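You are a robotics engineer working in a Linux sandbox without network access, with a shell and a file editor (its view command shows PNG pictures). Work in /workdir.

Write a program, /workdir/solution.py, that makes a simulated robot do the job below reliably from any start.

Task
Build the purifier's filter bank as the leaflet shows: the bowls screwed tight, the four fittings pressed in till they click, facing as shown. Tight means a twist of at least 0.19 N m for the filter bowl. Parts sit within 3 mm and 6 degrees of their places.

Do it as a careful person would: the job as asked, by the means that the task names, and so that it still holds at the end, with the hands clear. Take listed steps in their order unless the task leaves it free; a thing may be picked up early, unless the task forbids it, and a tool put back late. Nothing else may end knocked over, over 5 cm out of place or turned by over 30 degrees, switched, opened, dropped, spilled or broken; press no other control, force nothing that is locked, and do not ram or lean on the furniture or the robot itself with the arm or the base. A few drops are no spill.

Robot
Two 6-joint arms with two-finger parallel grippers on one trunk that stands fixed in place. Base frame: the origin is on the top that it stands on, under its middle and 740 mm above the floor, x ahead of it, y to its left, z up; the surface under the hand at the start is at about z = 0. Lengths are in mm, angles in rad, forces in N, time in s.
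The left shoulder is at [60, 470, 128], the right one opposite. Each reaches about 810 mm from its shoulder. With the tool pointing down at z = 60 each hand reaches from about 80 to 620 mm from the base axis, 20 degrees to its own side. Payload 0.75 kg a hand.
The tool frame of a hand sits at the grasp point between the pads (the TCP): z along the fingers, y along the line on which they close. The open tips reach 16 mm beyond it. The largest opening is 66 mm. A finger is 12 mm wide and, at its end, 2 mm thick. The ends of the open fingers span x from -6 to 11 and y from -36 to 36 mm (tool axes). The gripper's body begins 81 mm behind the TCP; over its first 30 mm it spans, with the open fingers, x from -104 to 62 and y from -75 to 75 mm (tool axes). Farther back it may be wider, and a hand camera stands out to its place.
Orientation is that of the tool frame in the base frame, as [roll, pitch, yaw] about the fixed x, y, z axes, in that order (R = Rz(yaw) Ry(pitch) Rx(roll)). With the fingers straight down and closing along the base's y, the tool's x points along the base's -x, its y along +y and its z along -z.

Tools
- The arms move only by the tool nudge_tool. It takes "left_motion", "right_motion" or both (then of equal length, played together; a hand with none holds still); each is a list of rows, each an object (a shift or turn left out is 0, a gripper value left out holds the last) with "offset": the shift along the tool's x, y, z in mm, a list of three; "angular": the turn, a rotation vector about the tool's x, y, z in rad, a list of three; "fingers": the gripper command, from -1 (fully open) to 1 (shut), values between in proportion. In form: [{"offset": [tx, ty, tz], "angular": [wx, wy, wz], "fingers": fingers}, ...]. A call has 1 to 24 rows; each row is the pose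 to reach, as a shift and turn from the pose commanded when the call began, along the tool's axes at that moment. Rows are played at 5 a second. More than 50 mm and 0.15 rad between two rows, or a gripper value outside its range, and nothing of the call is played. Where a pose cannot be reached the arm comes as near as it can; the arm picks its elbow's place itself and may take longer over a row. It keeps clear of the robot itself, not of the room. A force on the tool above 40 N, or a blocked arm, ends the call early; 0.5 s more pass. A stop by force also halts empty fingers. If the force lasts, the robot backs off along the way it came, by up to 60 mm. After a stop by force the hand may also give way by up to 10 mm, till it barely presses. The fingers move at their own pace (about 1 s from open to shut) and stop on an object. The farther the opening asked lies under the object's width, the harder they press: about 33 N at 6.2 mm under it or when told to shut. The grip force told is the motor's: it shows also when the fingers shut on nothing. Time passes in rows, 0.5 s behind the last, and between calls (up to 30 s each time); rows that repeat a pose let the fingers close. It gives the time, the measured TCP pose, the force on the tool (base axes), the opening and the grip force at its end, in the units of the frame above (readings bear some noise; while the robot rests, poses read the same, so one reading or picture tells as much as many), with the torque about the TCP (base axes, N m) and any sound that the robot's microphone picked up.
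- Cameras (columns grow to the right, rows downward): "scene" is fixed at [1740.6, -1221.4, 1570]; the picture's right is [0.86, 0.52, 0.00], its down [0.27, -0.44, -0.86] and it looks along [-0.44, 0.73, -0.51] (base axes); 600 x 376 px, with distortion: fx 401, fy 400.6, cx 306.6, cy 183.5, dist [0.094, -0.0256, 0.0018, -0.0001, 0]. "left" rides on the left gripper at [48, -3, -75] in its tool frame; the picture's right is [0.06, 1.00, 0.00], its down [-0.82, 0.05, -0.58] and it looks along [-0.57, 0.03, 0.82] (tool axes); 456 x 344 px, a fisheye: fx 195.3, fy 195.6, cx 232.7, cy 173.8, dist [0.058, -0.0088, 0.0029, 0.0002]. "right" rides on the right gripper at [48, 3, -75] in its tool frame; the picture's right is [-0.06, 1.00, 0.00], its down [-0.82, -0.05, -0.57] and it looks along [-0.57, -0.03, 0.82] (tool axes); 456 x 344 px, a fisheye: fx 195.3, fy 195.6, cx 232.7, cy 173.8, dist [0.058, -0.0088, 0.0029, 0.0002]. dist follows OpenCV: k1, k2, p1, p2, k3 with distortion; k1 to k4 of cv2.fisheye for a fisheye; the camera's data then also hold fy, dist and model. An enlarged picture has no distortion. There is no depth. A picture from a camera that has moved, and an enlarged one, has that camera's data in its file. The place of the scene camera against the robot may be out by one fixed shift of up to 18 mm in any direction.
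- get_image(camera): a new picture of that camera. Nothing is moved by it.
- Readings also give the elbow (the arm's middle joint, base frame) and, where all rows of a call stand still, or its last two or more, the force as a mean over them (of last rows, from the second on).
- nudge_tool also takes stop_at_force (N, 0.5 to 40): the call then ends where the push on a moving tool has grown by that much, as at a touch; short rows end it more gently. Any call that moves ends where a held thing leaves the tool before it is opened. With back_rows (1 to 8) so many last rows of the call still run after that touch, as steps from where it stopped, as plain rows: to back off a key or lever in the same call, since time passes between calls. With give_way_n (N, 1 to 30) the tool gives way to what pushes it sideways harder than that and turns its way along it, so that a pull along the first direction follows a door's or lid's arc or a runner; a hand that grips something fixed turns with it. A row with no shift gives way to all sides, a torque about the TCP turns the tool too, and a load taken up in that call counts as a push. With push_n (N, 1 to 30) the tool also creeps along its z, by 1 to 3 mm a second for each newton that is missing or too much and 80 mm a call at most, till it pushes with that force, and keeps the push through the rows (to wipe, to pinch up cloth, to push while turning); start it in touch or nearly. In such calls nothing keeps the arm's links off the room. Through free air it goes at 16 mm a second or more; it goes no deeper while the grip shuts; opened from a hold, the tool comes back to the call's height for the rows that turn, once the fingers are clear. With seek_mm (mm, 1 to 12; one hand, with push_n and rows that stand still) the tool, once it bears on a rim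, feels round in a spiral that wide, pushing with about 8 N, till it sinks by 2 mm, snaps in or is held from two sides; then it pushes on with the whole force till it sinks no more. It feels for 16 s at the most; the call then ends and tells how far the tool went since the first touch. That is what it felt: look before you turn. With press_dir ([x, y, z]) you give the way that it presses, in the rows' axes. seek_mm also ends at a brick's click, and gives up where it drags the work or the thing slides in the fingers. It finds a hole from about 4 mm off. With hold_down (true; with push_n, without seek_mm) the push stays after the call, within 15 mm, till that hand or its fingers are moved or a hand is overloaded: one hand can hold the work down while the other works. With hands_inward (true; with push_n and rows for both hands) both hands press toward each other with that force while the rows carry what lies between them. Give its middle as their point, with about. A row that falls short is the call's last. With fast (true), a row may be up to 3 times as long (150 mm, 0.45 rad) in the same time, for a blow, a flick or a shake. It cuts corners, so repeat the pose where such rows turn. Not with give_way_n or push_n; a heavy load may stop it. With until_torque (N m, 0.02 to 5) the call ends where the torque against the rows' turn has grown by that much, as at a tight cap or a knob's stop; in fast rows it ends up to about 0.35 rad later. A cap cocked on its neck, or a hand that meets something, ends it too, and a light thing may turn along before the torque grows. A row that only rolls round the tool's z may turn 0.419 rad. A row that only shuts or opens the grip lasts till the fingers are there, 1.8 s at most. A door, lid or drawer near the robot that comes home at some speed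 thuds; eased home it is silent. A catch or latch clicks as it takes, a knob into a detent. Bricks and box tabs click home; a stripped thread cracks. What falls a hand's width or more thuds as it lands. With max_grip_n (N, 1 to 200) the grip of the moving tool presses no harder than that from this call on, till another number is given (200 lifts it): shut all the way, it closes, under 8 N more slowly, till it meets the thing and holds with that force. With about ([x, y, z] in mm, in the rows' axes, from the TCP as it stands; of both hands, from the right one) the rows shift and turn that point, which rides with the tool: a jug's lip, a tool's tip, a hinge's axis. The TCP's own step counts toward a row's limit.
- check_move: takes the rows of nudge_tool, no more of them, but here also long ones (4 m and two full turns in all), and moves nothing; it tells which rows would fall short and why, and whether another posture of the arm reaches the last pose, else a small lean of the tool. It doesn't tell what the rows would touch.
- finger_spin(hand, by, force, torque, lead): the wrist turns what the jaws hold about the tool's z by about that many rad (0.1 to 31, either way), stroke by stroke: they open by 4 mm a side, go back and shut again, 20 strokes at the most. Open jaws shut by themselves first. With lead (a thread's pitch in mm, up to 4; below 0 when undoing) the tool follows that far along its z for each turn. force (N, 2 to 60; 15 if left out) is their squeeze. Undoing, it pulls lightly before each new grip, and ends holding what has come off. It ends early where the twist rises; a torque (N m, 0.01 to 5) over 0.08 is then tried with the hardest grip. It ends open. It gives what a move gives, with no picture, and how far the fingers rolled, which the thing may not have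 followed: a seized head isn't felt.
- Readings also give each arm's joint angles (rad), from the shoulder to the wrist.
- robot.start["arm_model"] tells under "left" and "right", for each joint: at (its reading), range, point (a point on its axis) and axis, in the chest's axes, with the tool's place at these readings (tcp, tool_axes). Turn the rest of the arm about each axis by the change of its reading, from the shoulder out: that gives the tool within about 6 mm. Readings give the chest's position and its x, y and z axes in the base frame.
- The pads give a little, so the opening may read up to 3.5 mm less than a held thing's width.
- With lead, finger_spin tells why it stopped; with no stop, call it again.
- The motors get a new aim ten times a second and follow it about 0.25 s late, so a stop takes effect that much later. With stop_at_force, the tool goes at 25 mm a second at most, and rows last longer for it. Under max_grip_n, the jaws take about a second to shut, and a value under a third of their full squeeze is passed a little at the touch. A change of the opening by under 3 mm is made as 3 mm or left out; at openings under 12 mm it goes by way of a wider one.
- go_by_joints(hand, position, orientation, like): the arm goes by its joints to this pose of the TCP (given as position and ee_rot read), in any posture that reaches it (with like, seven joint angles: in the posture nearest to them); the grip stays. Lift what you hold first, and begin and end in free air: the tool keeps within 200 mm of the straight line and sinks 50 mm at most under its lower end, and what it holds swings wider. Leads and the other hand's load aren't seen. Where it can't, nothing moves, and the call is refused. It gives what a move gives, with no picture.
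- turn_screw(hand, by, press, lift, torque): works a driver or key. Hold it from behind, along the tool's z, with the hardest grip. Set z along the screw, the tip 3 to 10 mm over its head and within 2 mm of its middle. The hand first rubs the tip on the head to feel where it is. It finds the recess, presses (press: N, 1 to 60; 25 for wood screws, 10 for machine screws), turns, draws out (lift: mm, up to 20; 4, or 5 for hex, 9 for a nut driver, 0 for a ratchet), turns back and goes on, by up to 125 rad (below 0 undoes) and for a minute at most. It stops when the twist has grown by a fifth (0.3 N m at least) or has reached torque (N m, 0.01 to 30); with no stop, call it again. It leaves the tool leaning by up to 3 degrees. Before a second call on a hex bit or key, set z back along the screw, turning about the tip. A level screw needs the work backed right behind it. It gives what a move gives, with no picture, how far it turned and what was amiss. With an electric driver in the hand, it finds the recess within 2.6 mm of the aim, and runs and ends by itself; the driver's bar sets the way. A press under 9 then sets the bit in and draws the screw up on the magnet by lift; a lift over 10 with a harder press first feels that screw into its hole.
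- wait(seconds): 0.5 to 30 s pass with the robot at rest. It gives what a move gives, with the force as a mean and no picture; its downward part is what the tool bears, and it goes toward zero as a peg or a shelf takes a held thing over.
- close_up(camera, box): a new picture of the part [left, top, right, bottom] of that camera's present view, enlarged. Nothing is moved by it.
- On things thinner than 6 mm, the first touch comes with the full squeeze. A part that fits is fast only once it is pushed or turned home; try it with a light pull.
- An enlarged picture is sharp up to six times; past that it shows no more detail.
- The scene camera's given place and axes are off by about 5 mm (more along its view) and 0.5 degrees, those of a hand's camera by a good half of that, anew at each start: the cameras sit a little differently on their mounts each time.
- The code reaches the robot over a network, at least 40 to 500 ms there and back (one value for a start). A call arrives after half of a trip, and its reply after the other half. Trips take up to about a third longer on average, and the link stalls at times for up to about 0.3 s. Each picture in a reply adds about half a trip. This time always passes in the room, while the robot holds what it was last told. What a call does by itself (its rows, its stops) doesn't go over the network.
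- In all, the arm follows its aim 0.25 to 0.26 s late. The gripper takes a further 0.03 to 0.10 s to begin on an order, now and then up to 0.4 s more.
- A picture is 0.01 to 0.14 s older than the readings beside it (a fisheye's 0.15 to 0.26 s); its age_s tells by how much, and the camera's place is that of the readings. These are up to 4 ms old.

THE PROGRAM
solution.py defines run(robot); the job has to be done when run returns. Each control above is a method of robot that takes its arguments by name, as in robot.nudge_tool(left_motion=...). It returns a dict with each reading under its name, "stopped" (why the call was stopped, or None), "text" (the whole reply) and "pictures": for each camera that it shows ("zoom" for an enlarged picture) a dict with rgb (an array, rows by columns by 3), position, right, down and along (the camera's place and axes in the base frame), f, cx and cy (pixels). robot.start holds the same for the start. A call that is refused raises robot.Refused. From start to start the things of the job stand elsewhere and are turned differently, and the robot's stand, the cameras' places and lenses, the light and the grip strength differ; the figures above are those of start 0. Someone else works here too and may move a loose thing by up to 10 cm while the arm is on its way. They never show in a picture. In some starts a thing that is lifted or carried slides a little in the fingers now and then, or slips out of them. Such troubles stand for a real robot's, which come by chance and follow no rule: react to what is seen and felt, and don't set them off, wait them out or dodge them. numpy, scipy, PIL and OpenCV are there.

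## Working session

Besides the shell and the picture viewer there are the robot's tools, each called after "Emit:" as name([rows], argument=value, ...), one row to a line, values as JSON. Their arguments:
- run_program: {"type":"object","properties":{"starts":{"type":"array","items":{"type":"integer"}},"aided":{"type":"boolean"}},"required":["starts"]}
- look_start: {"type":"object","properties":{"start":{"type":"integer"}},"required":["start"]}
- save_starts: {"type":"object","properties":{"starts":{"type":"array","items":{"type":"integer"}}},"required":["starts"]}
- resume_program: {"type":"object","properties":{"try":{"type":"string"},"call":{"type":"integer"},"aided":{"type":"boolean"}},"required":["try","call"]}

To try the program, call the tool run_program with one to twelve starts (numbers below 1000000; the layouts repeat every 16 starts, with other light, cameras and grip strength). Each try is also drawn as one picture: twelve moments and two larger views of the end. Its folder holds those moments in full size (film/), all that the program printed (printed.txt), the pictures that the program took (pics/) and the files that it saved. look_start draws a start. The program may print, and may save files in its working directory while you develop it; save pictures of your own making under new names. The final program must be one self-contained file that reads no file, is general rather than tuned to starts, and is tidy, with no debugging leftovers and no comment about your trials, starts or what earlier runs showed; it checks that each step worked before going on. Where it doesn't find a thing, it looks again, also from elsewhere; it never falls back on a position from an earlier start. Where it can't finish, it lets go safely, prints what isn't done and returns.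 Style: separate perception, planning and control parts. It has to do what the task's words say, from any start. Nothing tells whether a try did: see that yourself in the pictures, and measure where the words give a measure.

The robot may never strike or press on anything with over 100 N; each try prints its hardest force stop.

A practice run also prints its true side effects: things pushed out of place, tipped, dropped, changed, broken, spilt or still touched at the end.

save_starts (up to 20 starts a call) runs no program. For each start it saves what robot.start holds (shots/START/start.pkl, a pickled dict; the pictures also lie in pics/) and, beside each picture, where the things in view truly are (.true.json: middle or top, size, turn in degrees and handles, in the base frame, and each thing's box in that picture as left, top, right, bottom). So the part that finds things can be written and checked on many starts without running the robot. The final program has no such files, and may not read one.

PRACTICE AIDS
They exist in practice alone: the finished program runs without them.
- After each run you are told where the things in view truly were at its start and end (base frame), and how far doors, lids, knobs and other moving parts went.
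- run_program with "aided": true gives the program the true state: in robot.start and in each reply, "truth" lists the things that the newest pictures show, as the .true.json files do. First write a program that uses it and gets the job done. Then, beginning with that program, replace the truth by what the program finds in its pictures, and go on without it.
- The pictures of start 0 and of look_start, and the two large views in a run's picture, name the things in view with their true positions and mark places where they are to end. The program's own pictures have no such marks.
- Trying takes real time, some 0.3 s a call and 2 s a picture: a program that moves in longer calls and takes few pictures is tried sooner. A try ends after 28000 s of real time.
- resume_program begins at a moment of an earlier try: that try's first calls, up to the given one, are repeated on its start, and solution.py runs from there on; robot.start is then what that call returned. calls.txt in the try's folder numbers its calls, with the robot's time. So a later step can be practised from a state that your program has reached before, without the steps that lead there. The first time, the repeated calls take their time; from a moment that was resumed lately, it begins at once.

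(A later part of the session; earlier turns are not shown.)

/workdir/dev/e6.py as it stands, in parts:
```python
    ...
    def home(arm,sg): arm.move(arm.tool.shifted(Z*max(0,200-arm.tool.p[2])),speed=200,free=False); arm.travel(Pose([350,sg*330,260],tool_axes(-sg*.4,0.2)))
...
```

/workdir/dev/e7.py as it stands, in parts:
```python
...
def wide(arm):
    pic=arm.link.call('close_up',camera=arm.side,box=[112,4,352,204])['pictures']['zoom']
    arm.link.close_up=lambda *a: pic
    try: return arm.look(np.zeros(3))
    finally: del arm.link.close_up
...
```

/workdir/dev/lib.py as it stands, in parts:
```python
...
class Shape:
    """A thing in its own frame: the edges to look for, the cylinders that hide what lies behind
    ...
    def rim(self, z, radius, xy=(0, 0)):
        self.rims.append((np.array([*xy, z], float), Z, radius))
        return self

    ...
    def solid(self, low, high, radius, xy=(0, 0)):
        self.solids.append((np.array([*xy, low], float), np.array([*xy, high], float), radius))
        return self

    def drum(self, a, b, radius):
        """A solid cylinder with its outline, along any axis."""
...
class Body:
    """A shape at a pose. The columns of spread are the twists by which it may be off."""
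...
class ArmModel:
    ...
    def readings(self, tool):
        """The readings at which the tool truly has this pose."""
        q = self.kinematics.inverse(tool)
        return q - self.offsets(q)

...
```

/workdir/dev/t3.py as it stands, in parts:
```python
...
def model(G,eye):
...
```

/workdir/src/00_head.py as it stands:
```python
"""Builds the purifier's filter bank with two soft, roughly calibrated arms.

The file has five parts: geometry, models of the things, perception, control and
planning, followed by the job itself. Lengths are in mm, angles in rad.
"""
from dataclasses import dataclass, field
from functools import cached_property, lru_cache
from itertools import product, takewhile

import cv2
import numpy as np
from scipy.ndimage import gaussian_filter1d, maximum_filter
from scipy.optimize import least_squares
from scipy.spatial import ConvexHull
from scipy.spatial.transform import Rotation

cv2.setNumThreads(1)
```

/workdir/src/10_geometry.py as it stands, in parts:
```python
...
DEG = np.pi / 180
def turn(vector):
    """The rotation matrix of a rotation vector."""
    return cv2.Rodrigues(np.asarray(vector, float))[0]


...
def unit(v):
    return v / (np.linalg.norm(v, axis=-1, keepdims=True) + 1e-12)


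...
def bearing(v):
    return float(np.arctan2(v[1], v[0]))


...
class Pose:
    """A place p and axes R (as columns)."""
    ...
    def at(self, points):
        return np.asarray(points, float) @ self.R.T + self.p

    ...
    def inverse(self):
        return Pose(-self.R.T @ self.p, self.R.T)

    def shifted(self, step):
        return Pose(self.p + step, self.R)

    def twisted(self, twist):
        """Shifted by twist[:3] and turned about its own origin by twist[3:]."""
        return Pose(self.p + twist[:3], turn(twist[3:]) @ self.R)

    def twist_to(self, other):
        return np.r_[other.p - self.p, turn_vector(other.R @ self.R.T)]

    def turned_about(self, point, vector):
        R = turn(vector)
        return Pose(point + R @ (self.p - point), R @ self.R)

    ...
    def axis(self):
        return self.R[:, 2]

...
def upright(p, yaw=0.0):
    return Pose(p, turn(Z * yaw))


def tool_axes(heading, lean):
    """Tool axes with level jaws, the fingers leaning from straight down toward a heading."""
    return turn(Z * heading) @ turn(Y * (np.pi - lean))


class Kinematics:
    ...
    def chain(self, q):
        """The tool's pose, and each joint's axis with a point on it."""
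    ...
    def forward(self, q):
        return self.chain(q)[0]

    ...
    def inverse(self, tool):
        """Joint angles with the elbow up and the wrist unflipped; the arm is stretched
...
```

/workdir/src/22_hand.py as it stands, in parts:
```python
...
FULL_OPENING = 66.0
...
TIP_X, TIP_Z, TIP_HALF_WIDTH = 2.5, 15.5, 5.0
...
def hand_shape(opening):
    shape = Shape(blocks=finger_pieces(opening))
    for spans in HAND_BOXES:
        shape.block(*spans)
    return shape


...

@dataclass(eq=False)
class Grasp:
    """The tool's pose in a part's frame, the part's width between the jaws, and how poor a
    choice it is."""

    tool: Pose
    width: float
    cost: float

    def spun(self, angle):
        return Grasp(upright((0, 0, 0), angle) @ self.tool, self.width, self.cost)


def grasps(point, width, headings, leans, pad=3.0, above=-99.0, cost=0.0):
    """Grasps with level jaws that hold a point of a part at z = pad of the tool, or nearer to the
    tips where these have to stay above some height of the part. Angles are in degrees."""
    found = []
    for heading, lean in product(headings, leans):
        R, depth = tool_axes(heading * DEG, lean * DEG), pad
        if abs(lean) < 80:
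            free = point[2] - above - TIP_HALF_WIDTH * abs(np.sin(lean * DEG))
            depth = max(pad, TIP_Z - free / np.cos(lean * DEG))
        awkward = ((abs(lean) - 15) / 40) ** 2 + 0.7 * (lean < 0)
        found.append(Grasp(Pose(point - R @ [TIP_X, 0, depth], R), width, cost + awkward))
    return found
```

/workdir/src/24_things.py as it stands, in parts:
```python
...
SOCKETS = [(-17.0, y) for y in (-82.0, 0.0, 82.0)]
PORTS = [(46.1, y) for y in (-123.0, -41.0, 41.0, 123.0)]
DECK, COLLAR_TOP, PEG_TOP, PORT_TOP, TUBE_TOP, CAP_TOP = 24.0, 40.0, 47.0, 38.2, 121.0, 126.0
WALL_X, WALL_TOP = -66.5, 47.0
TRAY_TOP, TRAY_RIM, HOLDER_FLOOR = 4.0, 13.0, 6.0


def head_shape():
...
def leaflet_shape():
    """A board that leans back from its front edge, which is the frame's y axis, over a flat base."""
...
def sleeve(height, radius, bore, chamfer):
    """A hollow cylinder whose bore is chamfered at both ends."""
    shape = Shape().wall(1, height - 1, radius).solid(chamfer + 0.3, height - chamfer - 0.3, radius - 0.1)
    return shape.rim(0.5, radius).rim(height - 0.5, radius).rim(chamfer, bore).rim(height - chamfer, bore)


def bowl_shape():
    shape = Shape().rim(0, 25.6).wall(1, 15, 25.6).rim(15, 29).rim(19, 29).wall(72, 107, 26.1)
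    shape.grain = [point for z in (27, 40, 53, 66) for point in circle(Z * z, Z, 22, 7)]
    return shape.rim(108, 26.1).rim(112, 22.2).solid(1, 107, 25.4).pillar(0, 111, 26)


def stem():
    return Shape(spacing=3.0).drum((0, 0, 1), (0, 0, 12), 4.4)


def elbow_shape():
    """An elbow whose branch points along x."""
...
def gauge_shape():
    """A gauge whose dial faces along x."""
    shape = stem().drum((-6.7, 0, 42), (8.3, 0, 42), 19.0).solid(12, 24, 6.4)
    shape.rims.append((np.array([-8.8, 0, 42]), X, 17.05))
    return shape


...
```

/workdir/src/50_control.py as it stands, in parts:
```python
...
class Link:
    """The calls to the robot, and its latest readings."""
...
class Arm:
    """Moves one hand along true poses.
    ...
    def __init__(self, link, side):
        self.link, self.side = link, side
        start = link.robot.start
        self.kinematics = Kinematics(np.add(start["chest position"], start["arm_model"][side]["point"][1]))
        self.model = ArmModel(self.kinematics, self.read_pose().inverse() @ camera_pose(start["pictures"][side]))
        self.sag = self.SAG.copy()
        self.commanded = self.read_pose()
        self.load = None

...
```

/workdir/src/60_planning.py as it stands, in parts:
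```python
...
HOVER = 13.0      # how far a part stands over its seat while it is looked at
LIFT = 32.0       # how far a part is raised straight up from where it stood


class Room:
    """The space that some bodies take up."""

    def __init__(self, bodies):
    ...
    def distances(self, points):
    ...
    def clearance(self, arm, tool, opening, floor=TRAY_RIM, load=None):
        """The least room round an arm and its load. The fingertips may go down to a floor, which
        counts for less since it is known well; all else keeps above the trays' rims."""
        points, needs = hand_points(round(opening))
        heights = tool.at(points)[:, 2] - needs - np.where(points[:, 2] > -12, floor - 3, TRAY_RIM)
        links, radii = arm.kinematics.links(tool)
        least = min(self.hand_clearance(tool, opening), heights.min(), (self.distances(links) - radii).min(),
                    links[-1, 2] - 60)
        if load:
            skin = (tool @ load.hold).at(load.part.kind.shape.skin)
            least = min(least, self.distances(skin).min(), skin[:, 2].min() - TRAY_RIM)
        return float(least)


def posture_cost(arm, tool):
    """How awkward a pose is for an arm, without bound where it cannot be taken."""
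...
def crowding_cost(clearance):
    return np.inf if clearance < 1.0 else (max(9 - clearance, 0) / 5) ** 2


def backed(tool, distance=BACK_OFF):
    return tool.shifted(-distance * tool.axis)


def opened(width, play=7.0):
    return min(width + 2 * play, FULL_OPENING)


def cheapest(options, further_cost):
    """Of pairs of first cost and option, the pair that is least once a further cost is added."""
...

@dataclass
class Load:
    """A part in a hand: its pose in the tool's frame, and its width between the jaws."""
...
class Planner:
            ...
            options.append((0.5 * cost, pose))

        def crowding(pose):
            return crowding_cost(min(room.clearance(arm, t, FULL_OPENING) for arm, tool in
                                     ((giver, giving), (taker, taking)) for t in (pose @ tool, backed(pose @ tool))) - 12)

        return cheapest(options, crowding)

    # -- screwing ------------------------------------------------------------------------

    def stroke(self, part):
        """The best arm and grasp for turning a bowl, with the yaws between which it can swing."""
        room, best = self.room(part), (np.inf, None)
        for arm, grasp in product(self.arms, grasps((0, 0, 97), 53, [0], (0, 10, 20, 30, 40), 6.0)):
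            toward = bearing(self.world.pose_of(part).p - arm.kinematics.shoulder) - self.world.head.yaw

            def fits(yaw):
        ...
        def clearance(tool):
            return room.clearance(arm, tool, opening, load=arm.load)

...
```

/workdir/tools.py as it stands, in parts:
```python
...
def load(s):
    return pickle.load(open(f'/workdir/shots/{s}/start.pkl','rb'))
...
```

View /workdir/view/a.png

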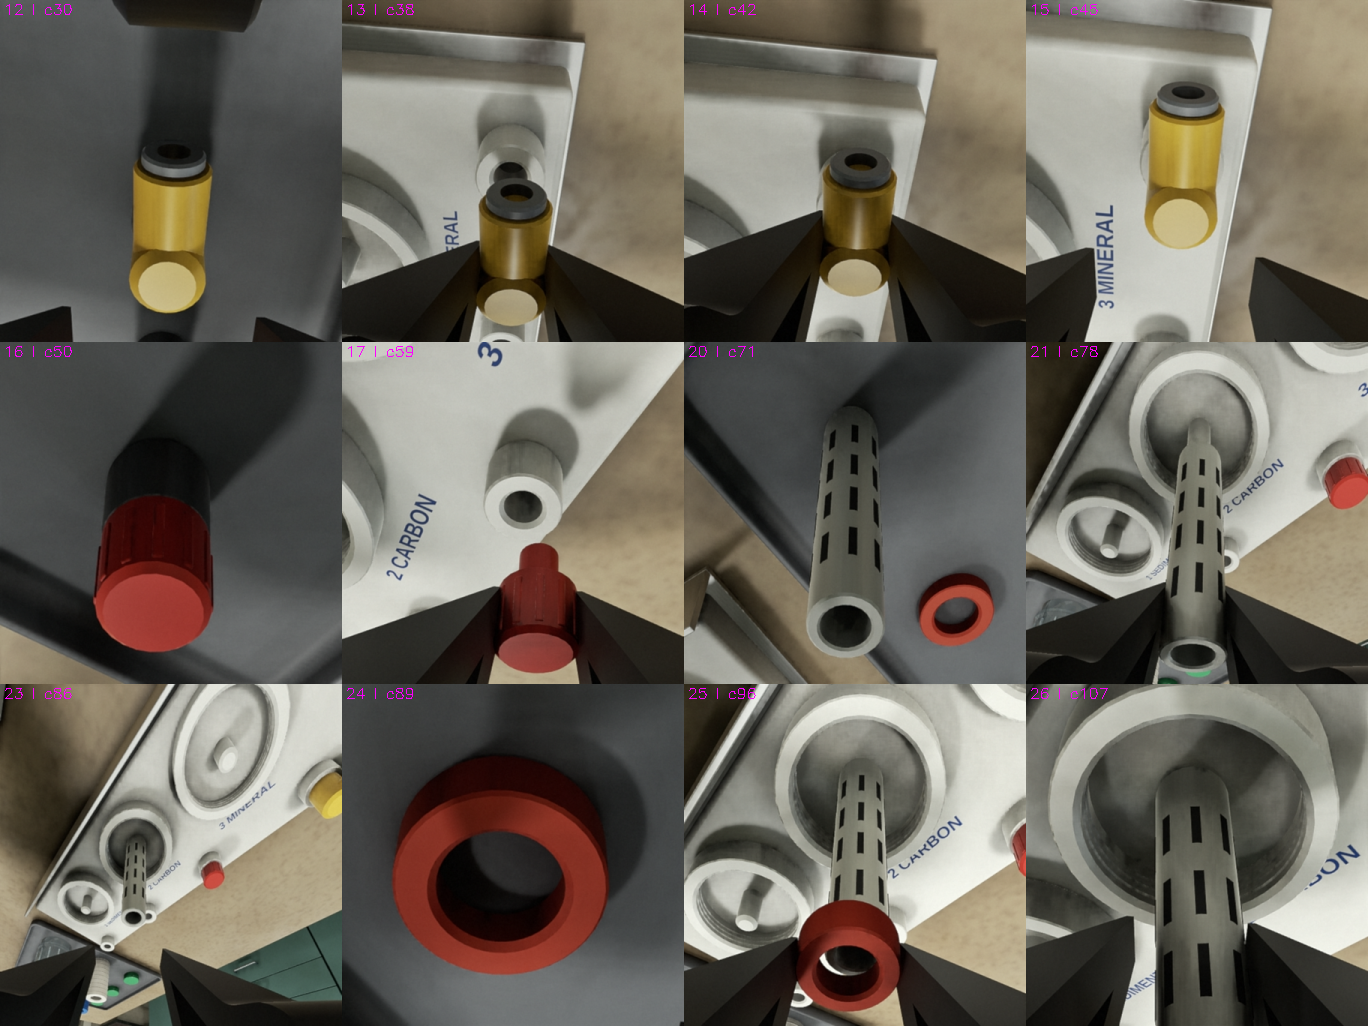

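```bash
cd /workdir
python3 - <<'EOF'
p='/workdir/src/22_hand.py'; s=open(p).read()
i=s.index('@dataclass(eq=False)\nclass Grasp')
s=s[:i]+'''@dataclass(eq=False)
class Grasp:
    """The tool's pose in a thing's frame, the thing's width between the jaws, and how poor a
    choice it is."""

    tool: Pose
    width: float
    cost: float = 0.0


def grasps(point, width, headings, leans, pad=3.0, above=-99.0, cost=0.0):
    """Grasps with level jaws that hold a point of a thing at z = pad of the tool, or nearer to the
    tips where these have to stay above some height of the thing. Angles are in degrees."""
    found = []
    for heading, lean in product(headings, leans):
        R, depth = tool_axes(heading * DEG, lean * DEG), pad
        if abs(lean) < 80:
            free = point[2] - above - TIP_HALF_WIDTH * abs(np.sin(lean * DEG))
            depth = max(pad, TIP_Z - free / np.cos(lean * DEG))
        awkward = ((abs(lean) - 15) / 40) ** 2 + 0.7 * (lean < 0)
        found.append(Grasp(Pose(point - R @ [TIP_X, 0, depth], R), width, cost + awkward))
    return found


def rim_grasps(point, width, headings, leans, pad, cost):
    """Grasps across a cylinder that lies along x, for which the jaws need not be level."""
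    found = []
    for heading, lean, side in product(headings, leans, (1, -1)):
        fingers = tool_axes(heading * DEG, lean * DEG)[:, 2]
        jaws = side * unit(np.cross(X, fingers))
        R = np.array([np.cross(jaws, fingers), jaws, fingers]).T
        found.append(Grasp(Pose(point - R @ [TIP_X, 0, pad], R), width, cost + (lean / 60) ** 2))
    return found
'''
open(p,'w').write(s)

p='/workdir/src/24_things.py'; s=open(p).read()
i=s.index('@dataclass(eq=False)\nclass Kind')
s=s[:i]+'''@dataclass(eq=False)
class Kind:
    """A kind of thing. A part's frame has its origin at the middle of its foot, z up."""

    name: str
    shape: Shape
    colour: str
    height: float = 0.0
    radius: float = 100.0
    grasps: list = ()
    entries: tuple = ()      # the heights at which its foot passes onto or into something
    home: float = 0.0        # the height of its foot in its seat
    pushes: tuple = ()       # the forces in N with which it is pressed home, in turn
    facing: float = None     # the yaw that it has in its seat, unless it is round
    clicks: bool = False
    reversible: bool = False

    @property
    def middle(self):
        return Z * self.height / 2

    def alike(self, pose):
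        """The poses that cannot be told from this one."""
        ends = [pose]
        if self.reversible and pose.axis[2] < 0.7:
            ends.append(pose @ Pose(2 * self.middle, turn(X * np.pi)))
        yaws = np.arange(-180, 180, 10) * DEG if self.facing is None else [0.0]
        return [end @ upright((0, 0, 0), yaw) for end in ends for yaw in yaws]

    def lying(self, level):
        """Its pose when it lies along x on a level surface, its middle over the origin."""
        roll = np.pi / 2 if self in (INLET, OUTLET) else 0.0
        return Pose((-self.height / 2, 0, level + self.radius), turn(Y * np.pi / 2) @ turn(Z * roll))


STEEP, SLANTED = (5, 15, 25, 33, 40), (5, 15, 25, 35, 45, 55)


def long_grasps(height, width, top, lying_pad):
    """Grasps near the top of a long part, and across its middle for when it lies."""
    return (grasps((0, 0, top), width, [0], SLANTED + (-25, -45), 4.0)
            + grasps((0, 0, 0.45 * height), width, [0], (-90, 90, -105, 105), lying_pad, cost=-3.0))


def cartridge(name, colour):
    return Kind(f"{name} cartridge", sleeve(79, 19, 9.75, 1.55), colour, 79, 19, long_grasps(79, 38, 64, 2.0),
                (TUBE_TOP,), 34.0, (7,), reversible=True)


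def fitting(name, shape, colour, height, radius, ways, facing):
    return Kind(name, shape, colour, height, radius, ways, (PORT_TOP,), 26.0, (10, 17, 24, 31), facing, clicks=True)


WALL_GRASPS = [grasp for y in (-138, -122, -108, 108, 122, 138)
               for grasp in grasps((WALL_X, y, 40), 4, [-90 * np.sign(y)], (-25, -10, 5, 15, 25, 35), 8.0)]
ELBOW_GRASPS = (grasps((1, 0, 29), 16, (0, 180), (-40, -25, -10) + SLANTED, 6.0, 16.5)
                + grasps((7.5, 0, 29), 31, (-90, 90), (-45, 15, 45), 9.0, 16.5, 2.0))
GAUGE_GRASPS = (grasps((0, 0, 45), 17, (-90, 90), (-40, -25, -10) + SLANTED, 6.0)
                + grasps((0, 0, 42), 38, (0, 180), (-45, -10) + SLANTED[:-1], 9.0, cost=0.3)
                + rim_grasps((0, 0, 42), 38, (90, 100, 110, 120), (15, 25, 35, 45, 50), 9.5, 0.6))
STOPPER_GRASPS = grasps((0, 0, 24), 18, [0], SLANTED + (40, 50, -15, -40, -45, -50), 8.0, 16.5)

HEAD = Kind("filter head", head_shape(), "white", grasps=WALL_GRASPS)
LEAFLET = Kind("leaflet", leaflet_shape(), "white")
HOLDER, PEG = Shape().drum((0, 0, -2), (0, 0, 12.3), 9.0), Shape().solid(0, 22, 5.5)
TUBE = Kind("core tube", sleeve(96, 8.9, 5.85, 0.8), "grey", 96, 9, long_grasps(96, 18, 80, 9.0),
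            (PEG_TOP,), 25.0, (7,), reversible=True)
SEAL = Kind("rubber seal", sleeve(9.3, 16, 9.6, 1.35), "red", 9.3, 16, grasps((0, 0, 6.5), 32, [0], STEEP, above=1.5),
            (TUBE_TOP,), 25.0, reversible=True)
SEDIMENT, CARBON, MINERAL = cartridge("sediment", "white"), cartridge("carbon", "black"), cartridge("mineral", "blue")
CAP = Kind("end cap", Shape().drum((0, 0, 0.3), (0, 0, 12.75), 17).rim(14, 15.8), "green", 14, 17,
           grasps((0, 0, 8.5), 34, [0], STEEP, above=2.2), (TUBE_TOP,), 112.0, (10, 20))
BOWL = Kind("filter bowl", bowl_shape(), "clear", 112, 26, long_grasps(112, 53, 96, 2.0), (CAP_TOP, COLLAR_TOP), 25.0)
INLET = fitting("blue inlet elbow", elbow_shape(), "blue", 38, 8, ELBOW_GRASPS, -np.pi / 2)
OUTLET = fitting("yellow outlet elbow", elbow_shape(), "yellow", 38, 8, ELBOW_GRASPS, np.pi / 2)
GAUGE = fitting("pressure gauge", gauge_shape(), "black", 61, 8.5, GAUGE_GRASPS, 0.0)
STOPPER = fitting("red stopper", stem().drum((0, 0, 12), (0, 0, 28.7), 9.0).rim(30, 7.8), "red", 30, 9,
                  STOPPER_GRASPS, None)

# The leaflet's steps. Within a step the seat that is farthest from the parts' tray comes first.
STEPS = ([(TUBE, xy) for xy in SOCKETS] + [(SEAL, xy) for xy in SOCKETS]
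         + list(zip((MINERAL, CARBON, SEDIMENT), SOCKETS[::-1]))
         + [(CAP, xy) for xy in SOCKETS[::-1]] + [(BOWL, xy) for xy in SOCKETS[::-1]]
         + [(INLET, PORTS[0]), (OUTLET, PORTS[3]), (GAUGE, PORTS[1]), (STOPPER, PORTS[2])])


@dataclass(eq=False)
class Part:
    """One part. Its pose is in the base frame while it is loose, in the head's while it is on
    a seat, and None while it is held or not found. It is done once it was seen to be home."""

    kind: Kind
    pose: Pose = None
    seat: tuple = None
    done: bool = False


class World:
    """Where everything is believed to be."""

    def __init__(self):
        self.head, self.leaflet = None, None
        self.parts = [Part(kind) for kind, _ in STEPS]
        self.holders = []     # the pegs and holders on the trays
        self.clearings = []   # the middles of the trays

    def pose_of(self, part):
        return self.head @ part.pose if part.seat else part.pose

    def body_of(self, part):
        return Body(part.kind.shape, self.pose_of(part))

    def part_bodies(self, but=None):
        return [self.body_of(part) for part in self.parts if part.pose and part is not but] + self.holders

    def fixtures(self):
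        return [Body(kind.shape, pose) for kind, pose in ((HEAD, self.head), (LEAFLET, self.leaflet)) if pose]

    def bodies(self, but=None):
        return self.fixtures() + self.part_bodies(but)

    def with_head_at(self, pose):
        moved = copy(self)
        moved.head = pose
        return moved
'''
s=s.replace('''TRAY_TOP, TRAY_RIM, HOLDER_FLOOR = 4.0, 13.0, 6.0
''','''TRAY_TOP, TRAY_RIM, HOLDER_FLOOR = 4.0, 13.0, 6.0
LOOSE = 31.0   # the height of the foot of a fitting or bowl that stands loosely on its seat
''')
open(p,'w').write(s)
p='/workdir/src/00_head.py'; s=open(p).read()
s=s.replace('from dataclasses','from copy import copy\nfrom dataclasses')
open(p,'w').write(s)

p='/workdir/src/60_planning.py'; s=open(p).read()
i=s.index('@dataclass\nclass Load'); j=s.index('    # -- screwing')
s=s[:i]+'''@dataclass(eq=False)
class Stand:
    """Where a part stands or is to stand: poses that are as good as each other, how far it goes
    straight up from there to get clear, and its seat if that is on the head. A final stand is
    one at which it is pressed home."""

    poses: list
    rise: float = LIFT
    seat: tuple = None
    final: bool = False


@dataclass
class Move:
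    """One carry of a part: the arm, its grasp in the part's own frame, and where the part goes."""

    cost: float
    arm: object = None
    part: Part = None
    grasp: Grasp = None
    target: Stand = None


class Planner:
    """Chooses grasps, postures and paths that keep the arms clear of the world and of each other."""

    REGRASP_COST = 5.0

    def __init__(self, world, arms):
        self.world, self.arms = world, arms

    def other(self, arm):
        return self.arms[1 - self.arms.index(arm)]

    def room(self, but=None):
        return Room(self.world.bodies(but))

    def room_with_other_arm(self, arm):
        other = self.other(arm)
        elbow, wrist = other.kinematics.chain(other.kinematics.inverse(other.tool))[2][2:4]
        bodies = [Body(hand_shape(round(other.opening)), other.tool), Body(Shape(solids=[(elbow, wrist, 42)]), Pose())]
        return Room(self.world.bodies() + bodies)

    # -- stands --------------------------------------------------------------------------

    def stand_of(self, part):
        rise = part.kind.entries[0] + HOVER - part.pose.p[2] if part.seat else LIFT
        return Stand(part.kind.alike(self.world.pose_of(part)), rise, part.seat)

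    def stand_on(self, kind, seat, final=True, yaw=None):
        z = SEAL_HIGHEST if kind is SEAL else kind.home if final else LOOSE
        pose = self.world.head @ upright((*seat, z), (kind.facing or 0.0) if yaw is None else yaw)
        return Stand(kind.alike(pose), kind.entries[0] + HOVER - z, seat, final)

    def stations(self, part):
        """The stands at which a part can be put down to be taken again in another way."""
        kind, yaws = part.kind, np.arange(0, 360, 30) * DEG
        if kind.clicks:
            taken = [other.seat for other in self.world.parts if other is not part]
            return [self.stand_on(kind, port, False, yaw) for port in PORTS if port not in taken
                    for yaw in (yaws if kind.facing is not None else [0.0])]
        poses = [Pose(point) for point in self.world.clearings if kind.radius > 15]
        if kind.height > 2 * kind.radius:
            poses += [upright(point, yaw) @ kind.lying(0) for point in self.world.clearings for yaw in yaws]
            if part.pose and part.pose.axis[2] < 0.7:
                poses += [part.pose.turned_about(part.pose.at(kind.middle), Z * yaw) for yaw in yaws[1:]]
        room = self.room(part)
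        return [Stand(kind.alike(pose)) for pose in poses if room.distances(pose.at(kind.shape.skin)).min() > 8]

    # -- picking and placing -------------------------------------------------------------

    def access(self, arm, kind, stand, grasp, room):
        """The cost of the best way for an arm to be at a stand with a grasp, and the part's pose then."""
        floor = min(stand.poses[0].at(kind.shape.skin)[:, 2].min() - 1, TRAY_RIM)

        def postures(pose):
            tool = pose @ grasp.tool
            cost = posture_cost(arm, tool) if tool.axis[2] < -0.3 else np.inf
            if cost < np.inf:
                cost = max(cost, posture_cost(arm, backed(tool)), posture_cost(arm, tool.shifted(Z * stand.rise)))
            return cost

        def crowding(pose):
            tool, least = pose @ grasp.tool, np.inf
            steps = [(backed(tool, d), opened(grasp.width, stand)) for d in (0, 18, 36, BACK_OFF)]
            steps += [(tool.shifted(Z * z), grasp.width) for z in np.linspace(0, stand.rise, int(stand.rise / 25) + 2)]
            for step, opening in steps:
                least = min(least, room.clearance(arm, step, opening, floor))
                if least < LEAST_ROOM:
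                    return np.inf
            fall = self.lowest_release(arm, grasp, pose, room) - kind.home if kind is SEAL and stand.seat else 0
            return crowding_cost(least) + fall / 60

        return cheapest([(postures(pose), pose) for pose in stand.poses], crowding)

    def lowest_release(self, arm, grasp, pose, room):
        """How far down its tube a seal can be taken before the hand is in the way."""
        def has_room(z):
            tool = pose.shifted(Z * (z - pose.p[2])) @ grasp.tool
            return all(room.clearance(arm, backed(tool, d), grasp.width + 10) > 4 for d in (0, 25, BACK_OFF))

        return min([SEAL_HIGHEST, *takewhile(has_room, np.arange(SEAL_HIGHEST - 10, COLLAR_TOP, -10))])

    def route(self, part, target):
        """The first carry of the best way to get a part to a stand, straight or by a station."""
        kind, room, source = part.kind, self.room(part), self.stand_of(part)
        ways = list(product(self.arms, kind.grasps))

        @lru_cache(None)
        def access(stand, arm, grasp):
            return self.access(arm, kind, stand, grasp, room)

        def carry(start, end, bound):
            """The best arm and grasp from one stand to another, the first of which is weighed first."""
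            options = [(grasp.cost + access(start, arm, grasp)[0], (arm, grasp)) for arm, grasp in ways]
            return cheapest([option for option in options if option[0] < bound], lambda way: access(end, *way)[0])

        (cost, way), end = carry(source, target, np.inf), target
        if cost > self.REGRASP_COST:
            for station in self.stations(part):
                first, first_way = carry(source, station, cost - self.REGRASP_COST)
                if first < np.inf:
                    total = self.REGRASP_COST + first + carry(target, station, cost - self.REGRASP_COST - first)[0]
                    if total < cost:
                        cost, way, end = total, first_way, station
        if cost == np.inf:
            return Move(cost)
        arm, grasp = way
        tool = self.world.pose_of(part).inverse() @ access(source, arm, grasp)[1] @ grasp.tool
        return Move(cost, arm, part, Grasp(tool, grasp.width), end)

    # -- shifting the head ---------------------------------------------------------------

    def forks(self, goal):
        """For each arm a grasp round the head's back wall with which it can be slid to a pose, or None."""
        start = self.world.head
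        heads = [start.twisted(start.twist_to(goal) * share) for share in np.linspace(0, 1, 5)]
        rooms = [Room(self.world.with_head_at(head).bodies()) for head in heads]
        for room in rooms:
            room.ignore_wall()
        found = []
        for arm in self.arms:
            def crowding(grasp):
                steps = [(room, head @ grasp.tool) for room, head in zip(rooms, heads)]
                steps += [(room, backed(tool, d)) for room, tool in (steps[0], steps[-1]) for d in (25, BACK_OFF)]
                return crowding_cost(min(room.clearance(arm, tool, FORK) for room, tool in steps))

            mine = [grasp for grasp in HEAD.grasps if grasp.tool.p[1] * arm.sign > 0]
            options = [(g.cost + max(posture_cost(arm, backed(head @ g.tool, d)) for head in (start, goal)
                                     for d in (0, BACK_OFF)), g) for g in mine]
            found.append(cheapest(options, crowding)[1])
        return found if all(found) else None

    def working_place(self):
        """The nearest place to the robot, down to where both arms reach all seats well, to which the
        head can be slid without touching the leaflet."""
        head, leaflet = self.world.head, Room([Body(LEAFLET.shape, self.world.leaflet)])
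        back = np.linspace((WALL_X - 2, -150, 2), (WALL_X - 2, 150, 2), 16)
        for x in np.arange(min(WORKING_X, head.p[0]), head.p[0] + 1, 5):
            goal = upright((x, head.p[1], 0))
            if leaflet.distances(goal.at(back)).min() > 12 and self.forks(goal):
                return goal
        return head

'''+s[j:]
s=s.replace('''LIFT = 32.0       # how far a part is raised straight up from where it stood
''','''LIFT = 32.0       # how far a part is raised straight up from where it stood
LEAST_ROOM = 1.0
SEAL_HIGHEST = 105.0   # a seal is taken down its tube at least to this height
FORK = 15.0            # the opening with which the fingers straddle the head's wall
WORKING_X = 405.0
''')
s=s.replace("if clearance < 1.0 else","if clearance < LEAST_ROOM else")
s=s.replace('''def opened(width, play=7.0):
    return min(width + 2 * play, FULL_OPENING)''','''def opened(width, stand):
    """The opening with which a part is met or left: narrow on the crowded head, else wide."""
    return min(width + (9 if stand.seat else 15), FULL_OPENING)''')
s=s.replace('''        for room in rooms:
            room.ignore_wall()
''','')
s=s.replace('''                return crowding_cost(min(room.clearance(arm, tool, FORK) for room, tool in steps))''','''                return crowding_cost(min(room.clearance(arm, tool, FORK) for room, tool in steps))''')
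s=s.replace('''            skin = (tool @ load.hold).at(load.part.kind.shape.skin)''','''            skin = (tool @ load.hold).at(load.part.kind.shape.skin)''')
open(p,'w').write(s)

p='/workdir/src/50_control.py'; s=open(p).read()
s=s.replace('''        self.link, self.side = link, side
''','''        self.link, self.side, self.sign = link, side, 1 if side == "left" else -1
''')
open(p,'w').write(s)
EOF
cat > dev/dry.py <<'EOF'
"""kinematic dry run of the planner: dry.py start.. """
import sys,time
from sf import *
from tools import load
class FakeRobot:
    class Refused(Exception): pass
    def __init__(s,k): s.start=load(k)
def setpose(arm,tool,opening=None):
    r=arm.link.readings; p=arm.kinematics.forward(arm.model.readings(tool))
    r[f'{arm.side}_position']=p.p; r[f'{arm.side}_ee_rot']=Rotation.from_matrix(p.R).as_euler('xyz')
    if opening is not None: r[f'{arm.side}_grip_width']=opening
def mkworld(k,hx=None,hyaw=None):
    d=pickle.load(open(f'/workdir/dev/world{k}.pkl','rb')); w=World()
    w.head=Pose(*d['head']); w.leaflet=Pose(*d['leaflet'])
    if hx: w.head=upright([hx,w.head.p[1],0],w.head.yaw if hyaw is None else hyaw*DEG)
    for n,p,R in d['parts']:
        part=next(x for x in w.parts if x.kind.name==n and x.pose is None); part.pose=Pose(p,R)
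        if part.kind.clicks: w.holders.append(Body(HOLDER,part.pose))
        if part.kind is TUBE: w.holders.append(Body(PEG,part.pose))
    w.clearings=[np.mean([p.pose.p for p in w.parts if p.kind in ks],axis=0) for ks in ((SEAL,),(SEDIMENT,CARBON,MINERAL))]
    link=Link(FakeRobot(k)); link.readings=dict(link.readings)
    arms=[Arm(link,s) for s in ('left','right')]
    for a,sg in zip(arms,(1,-1)): setpose(a,Pose([330,sg*440,290],tool_axes(0,.1)),66)
    return w,arms,Planner(w,arms)
def desc(tool):
    return f'{bearing(tool.axis)/DEG:.0f}/{np.arccos(-tool.axis[2])/DEG:.0f}'+('f' if tool.R[2,0]>.05 else '')
def bring(w,P,kind,seat,final,verbose):
    t0=time.time(); out=''; tot=0
    for leg in range(3):
        target=P.stand_on(kind,seat,final)
        m=min([P.route(p,target) for p in w.parts if p.kind is kind and not p.done],key=lambda m:m.cost)
        if not m.arm: out+=' NO ROUTE'; part=[p for p in w.parts if p.kind is kind and not p.done][0]; tot=np.inf; break
        part=m.part; out+=f' [{m.cost:.1f} {m.arm.side[0]} {desc(w.pose_of(part)@m.grasp.tool)}'
        c,pose=P.access(m.arm,kind,m.target,m.grasp,P.room(part)); out+=f' -> {desc(pose@m.grasp.tool)} {c:.1f}'
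        if kind is SEAL: out+=f' rel{P.lowest_release(m.arm,m.grasp,pose,P.room(part)):.0f}'
        if m.target is not target: out+=f' st {m.target.seat or pose.p}'
        out+=']'; tot=max(tot,m.cost)
        part.seat=m.target.seat; part.pose=w.head.inverse()@pose if part.seat else pose
        if m.target is target: break
    part.seat=seat; part.done=final; part.pose=upright((*seat,kind.home if final else LOOSE),kind.facing or 0)
    if kind is BOWL:
        s=P.stroke(part); out+=' stroke '+(f'{s[0].side[0]} ln{np.arccos(-s[1].tool.axis[2])/DEG:.0f} {(s[2]-s[3])/DEG:.0f}' if s else 'NONE')
    if verbose or tot>4.5 or kind is BOWL: print(f'  {kind.name[:10]:10} {seat[1]:4.0f}',out,f'{time.time()-t0:.1f}s',flush=True)
if __name__=='__main__':
  for k in sys.argv[1:]:
    verbose=k.endswith('v'); k=int(k.strip('v'))
    w,arms,P=mkworld(k); home=w.head; goal=P.working_place(); f=P.forks(goal)
    print('start',k,'head',w.head.p[:2],round(w.head.yaw/DEG),'leaflet',w.leaflet.p[:2],'work',goal.p[0],f and [(g.tool.p[1].round(),desc(g.tool)) for g in f])
    w.head=goal
    for kind,seat in ((INLET,PORTS[0]),(GAUGE,PORTS[1])): bring(w,P,kind,seat,False,verbose)
    for kind,seat in STEPS: bring(w,P,kind,seat,True,verbose)
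    f=P.forks(home); print('  back',f and [(g.tool.p[1].round(),desc(g.tool)) for g in f])
EOF
python3 build.py; cd dev; export OMP_NUM_THREADS=1 OPENBLAS_NUM_THREADS=1; (python3 dry.py 0v > o1.txt &  python3 dry.py 9v > o2.txt; wait); cat o1.txt o2.txt | sed 's/np.float64//g'
```

```text
start 0 head [419.39 -33.07] 1 leaflet [267.5 -64.3] work 405.0 [((108.0), '-90/15'), ((-106.0), '90/5')]
  blue inlet -123  [7.0 l -84/25 -> -90/25 0.2 st (46.1, 41.0)] [0.8 r 90/25 -> 90/25 0.3] 0.5s
  pressure g  -41  [2.0 l -88/45 -> -90/45 0.6] 0.2s
  core tube   -82  [1.5 l -10/35 -> -60/35 0.7] 0.4s
  core tube     0  [0.2 l -30/25 -> -60/25 0.0] 0.2s
  core tube    82  [0.0 l -20/15 -> -50/15 0.0] 0.1s
  rubber sea  -82  [3.7 l 40/40 -> -60/40 1.4 rel95] 2.7s
  rubber sea    0  [2.1 l 10/25 -> -60/25 0.6 rel55] 2.4s
  rubber sea   82  [1.6 l -20/15 -> -50/15 0.5 rel45] 1.6s
  mineral ca   82  [1.1 r 100/35 -> 70/35 0.0] 0.3s
  carbon car    0  [0.1 r 10/15 -> 50/15 0.1] 0.1s
  sediment c  -82  [0.0 r 20/15 -> 50/15 0.0] 0.2s
  end cap      82  [2.4 r 20/25 -> 60/25 1.8] 1.8s
  end cap       0  [2.2 r 10/15 -> 50/15 1.7] 1.7s
  end cap     -82  [2.2 r 20/15 -> 50/15 1.7] 1.2s
  filter bow   82  [1.1 r 50/35 -> 70/35 0.3] stroke l ln10 250 0.8s
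  filter bow    0  [0.2 r 30/25 -> 50/25 0.1] stroke r ln0 250 0.5s
  filter bow  -82  [2.1 r -121/35f -> 140/55 1.0] stroke r ln10 250 0.3s
  blue inlet -123  [1.3 r 90/25 -> 90/25 0.8] 0.1s
  yellow out  123  [1.6 l -86/15 -> -90/15 0.9] 0.1s
  pressure g  -41  [1.1 r 100/15 -> 100/15 0.4] 0.2s
  red stoppe   41  [4.5 l -70/40 -> -120/40 2.4] 1.1s
  back [((138.0), '-90/15'), ((-138.0), '90/15')]
start 9 head [537.78  25.54] 5 leaflet [338.6 140. ] work 430.0 [((136.0), '-90/5'), ((-106.0), '90/5')]
  blue inlet -123  [12.9 l -78/45 -> -60/45 1.3 st (46.1, 41.0)] [4.9 r 30/45 -> -0/45 2.1] 0.4s
  pressure g  -41  [3.4 l -88/45 -> -90/45 2.0] 0.1s
  core tube   -82  NO ROUTE 0.6s
  core tube     0  [0.8 l -30/25 -> -70/25 0.7] 0.5s
  core tube    82  [0.0 l -20/15 -> -60/15 0.0] 0.1s
  rubber sea  -82  [5.8 l 20/40 -> -70/40 3.6 rel105] 2.1s
  rubber sea    0  [2.5 l 10/25 -> -70/25 1.2 rel85] 1.9s
  rubber sea   82  [1.5 l -10/15 -> -50/15 0.5 rel45] 1.4s
  mineral ca   82  [4.3 r 110/45 -> 70/45 0.9] 0.2s
  carbon car    0  [0.7 r 50/35 -> 60/35 0.0] 0.1s
  sediment c  -82  [0.1 r 20/15 -> 50/15 0.0] 0.2s
  end cap      82  [3.3 r 60/40 -> 60/40 1.9] 1.1s
  end cap       0  [2.3 r 20/25 -> 50/25 1.8] 1.1s
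  end cap     -82  [2.2 r 10/15 -> 50/15 1.7] 0.9s
  filter bow   82  [2.5 r -20/45 -> 60/45 1.1] stroke l ln30 155 0.6s
  filter bow    0  [0.8 r 0/35 -> 50/35 0.2] stroke r ln30 120 0.4s
  filter bow  -82  [3.8 r 18/36f -> 120/55 0.9] stroke r ln0 250 0.3s
  blue inlet -123  [1.1 r 90/25 -> 90/25 0.8] 0.1s
  yellow out  123  [2.4 l -92/25 -> -90/25 0.8] 0.1s
  pressure g  -41  [3.7 r 100/35 -> 100/35 1.4] 0.2s
  red stoppe   41  [4.0 l 10/40 -> -120/40 2.1] 0.8s
  back [((136.0), '-90/5'), ((-138.0), '90/15')]
```

```bash
cd /workdir; ls; wc -l src/*
```

```text
__pycache__
build.py
dev
mos.py
pics
runs
shots
solution.py
src
start0
tools.py
view
   18 src/00_head.py
  145 src/10_geometry.py
  150 src/20_shapes.py
   84 src/22_hand.py
  193 src/24_things.py
  210 src/30_vision.py
  189 src/35_search.py
   76 src/40_calibration.py
  166 src/50_control.py
  318 src/60_planning.py
 1549 total
```

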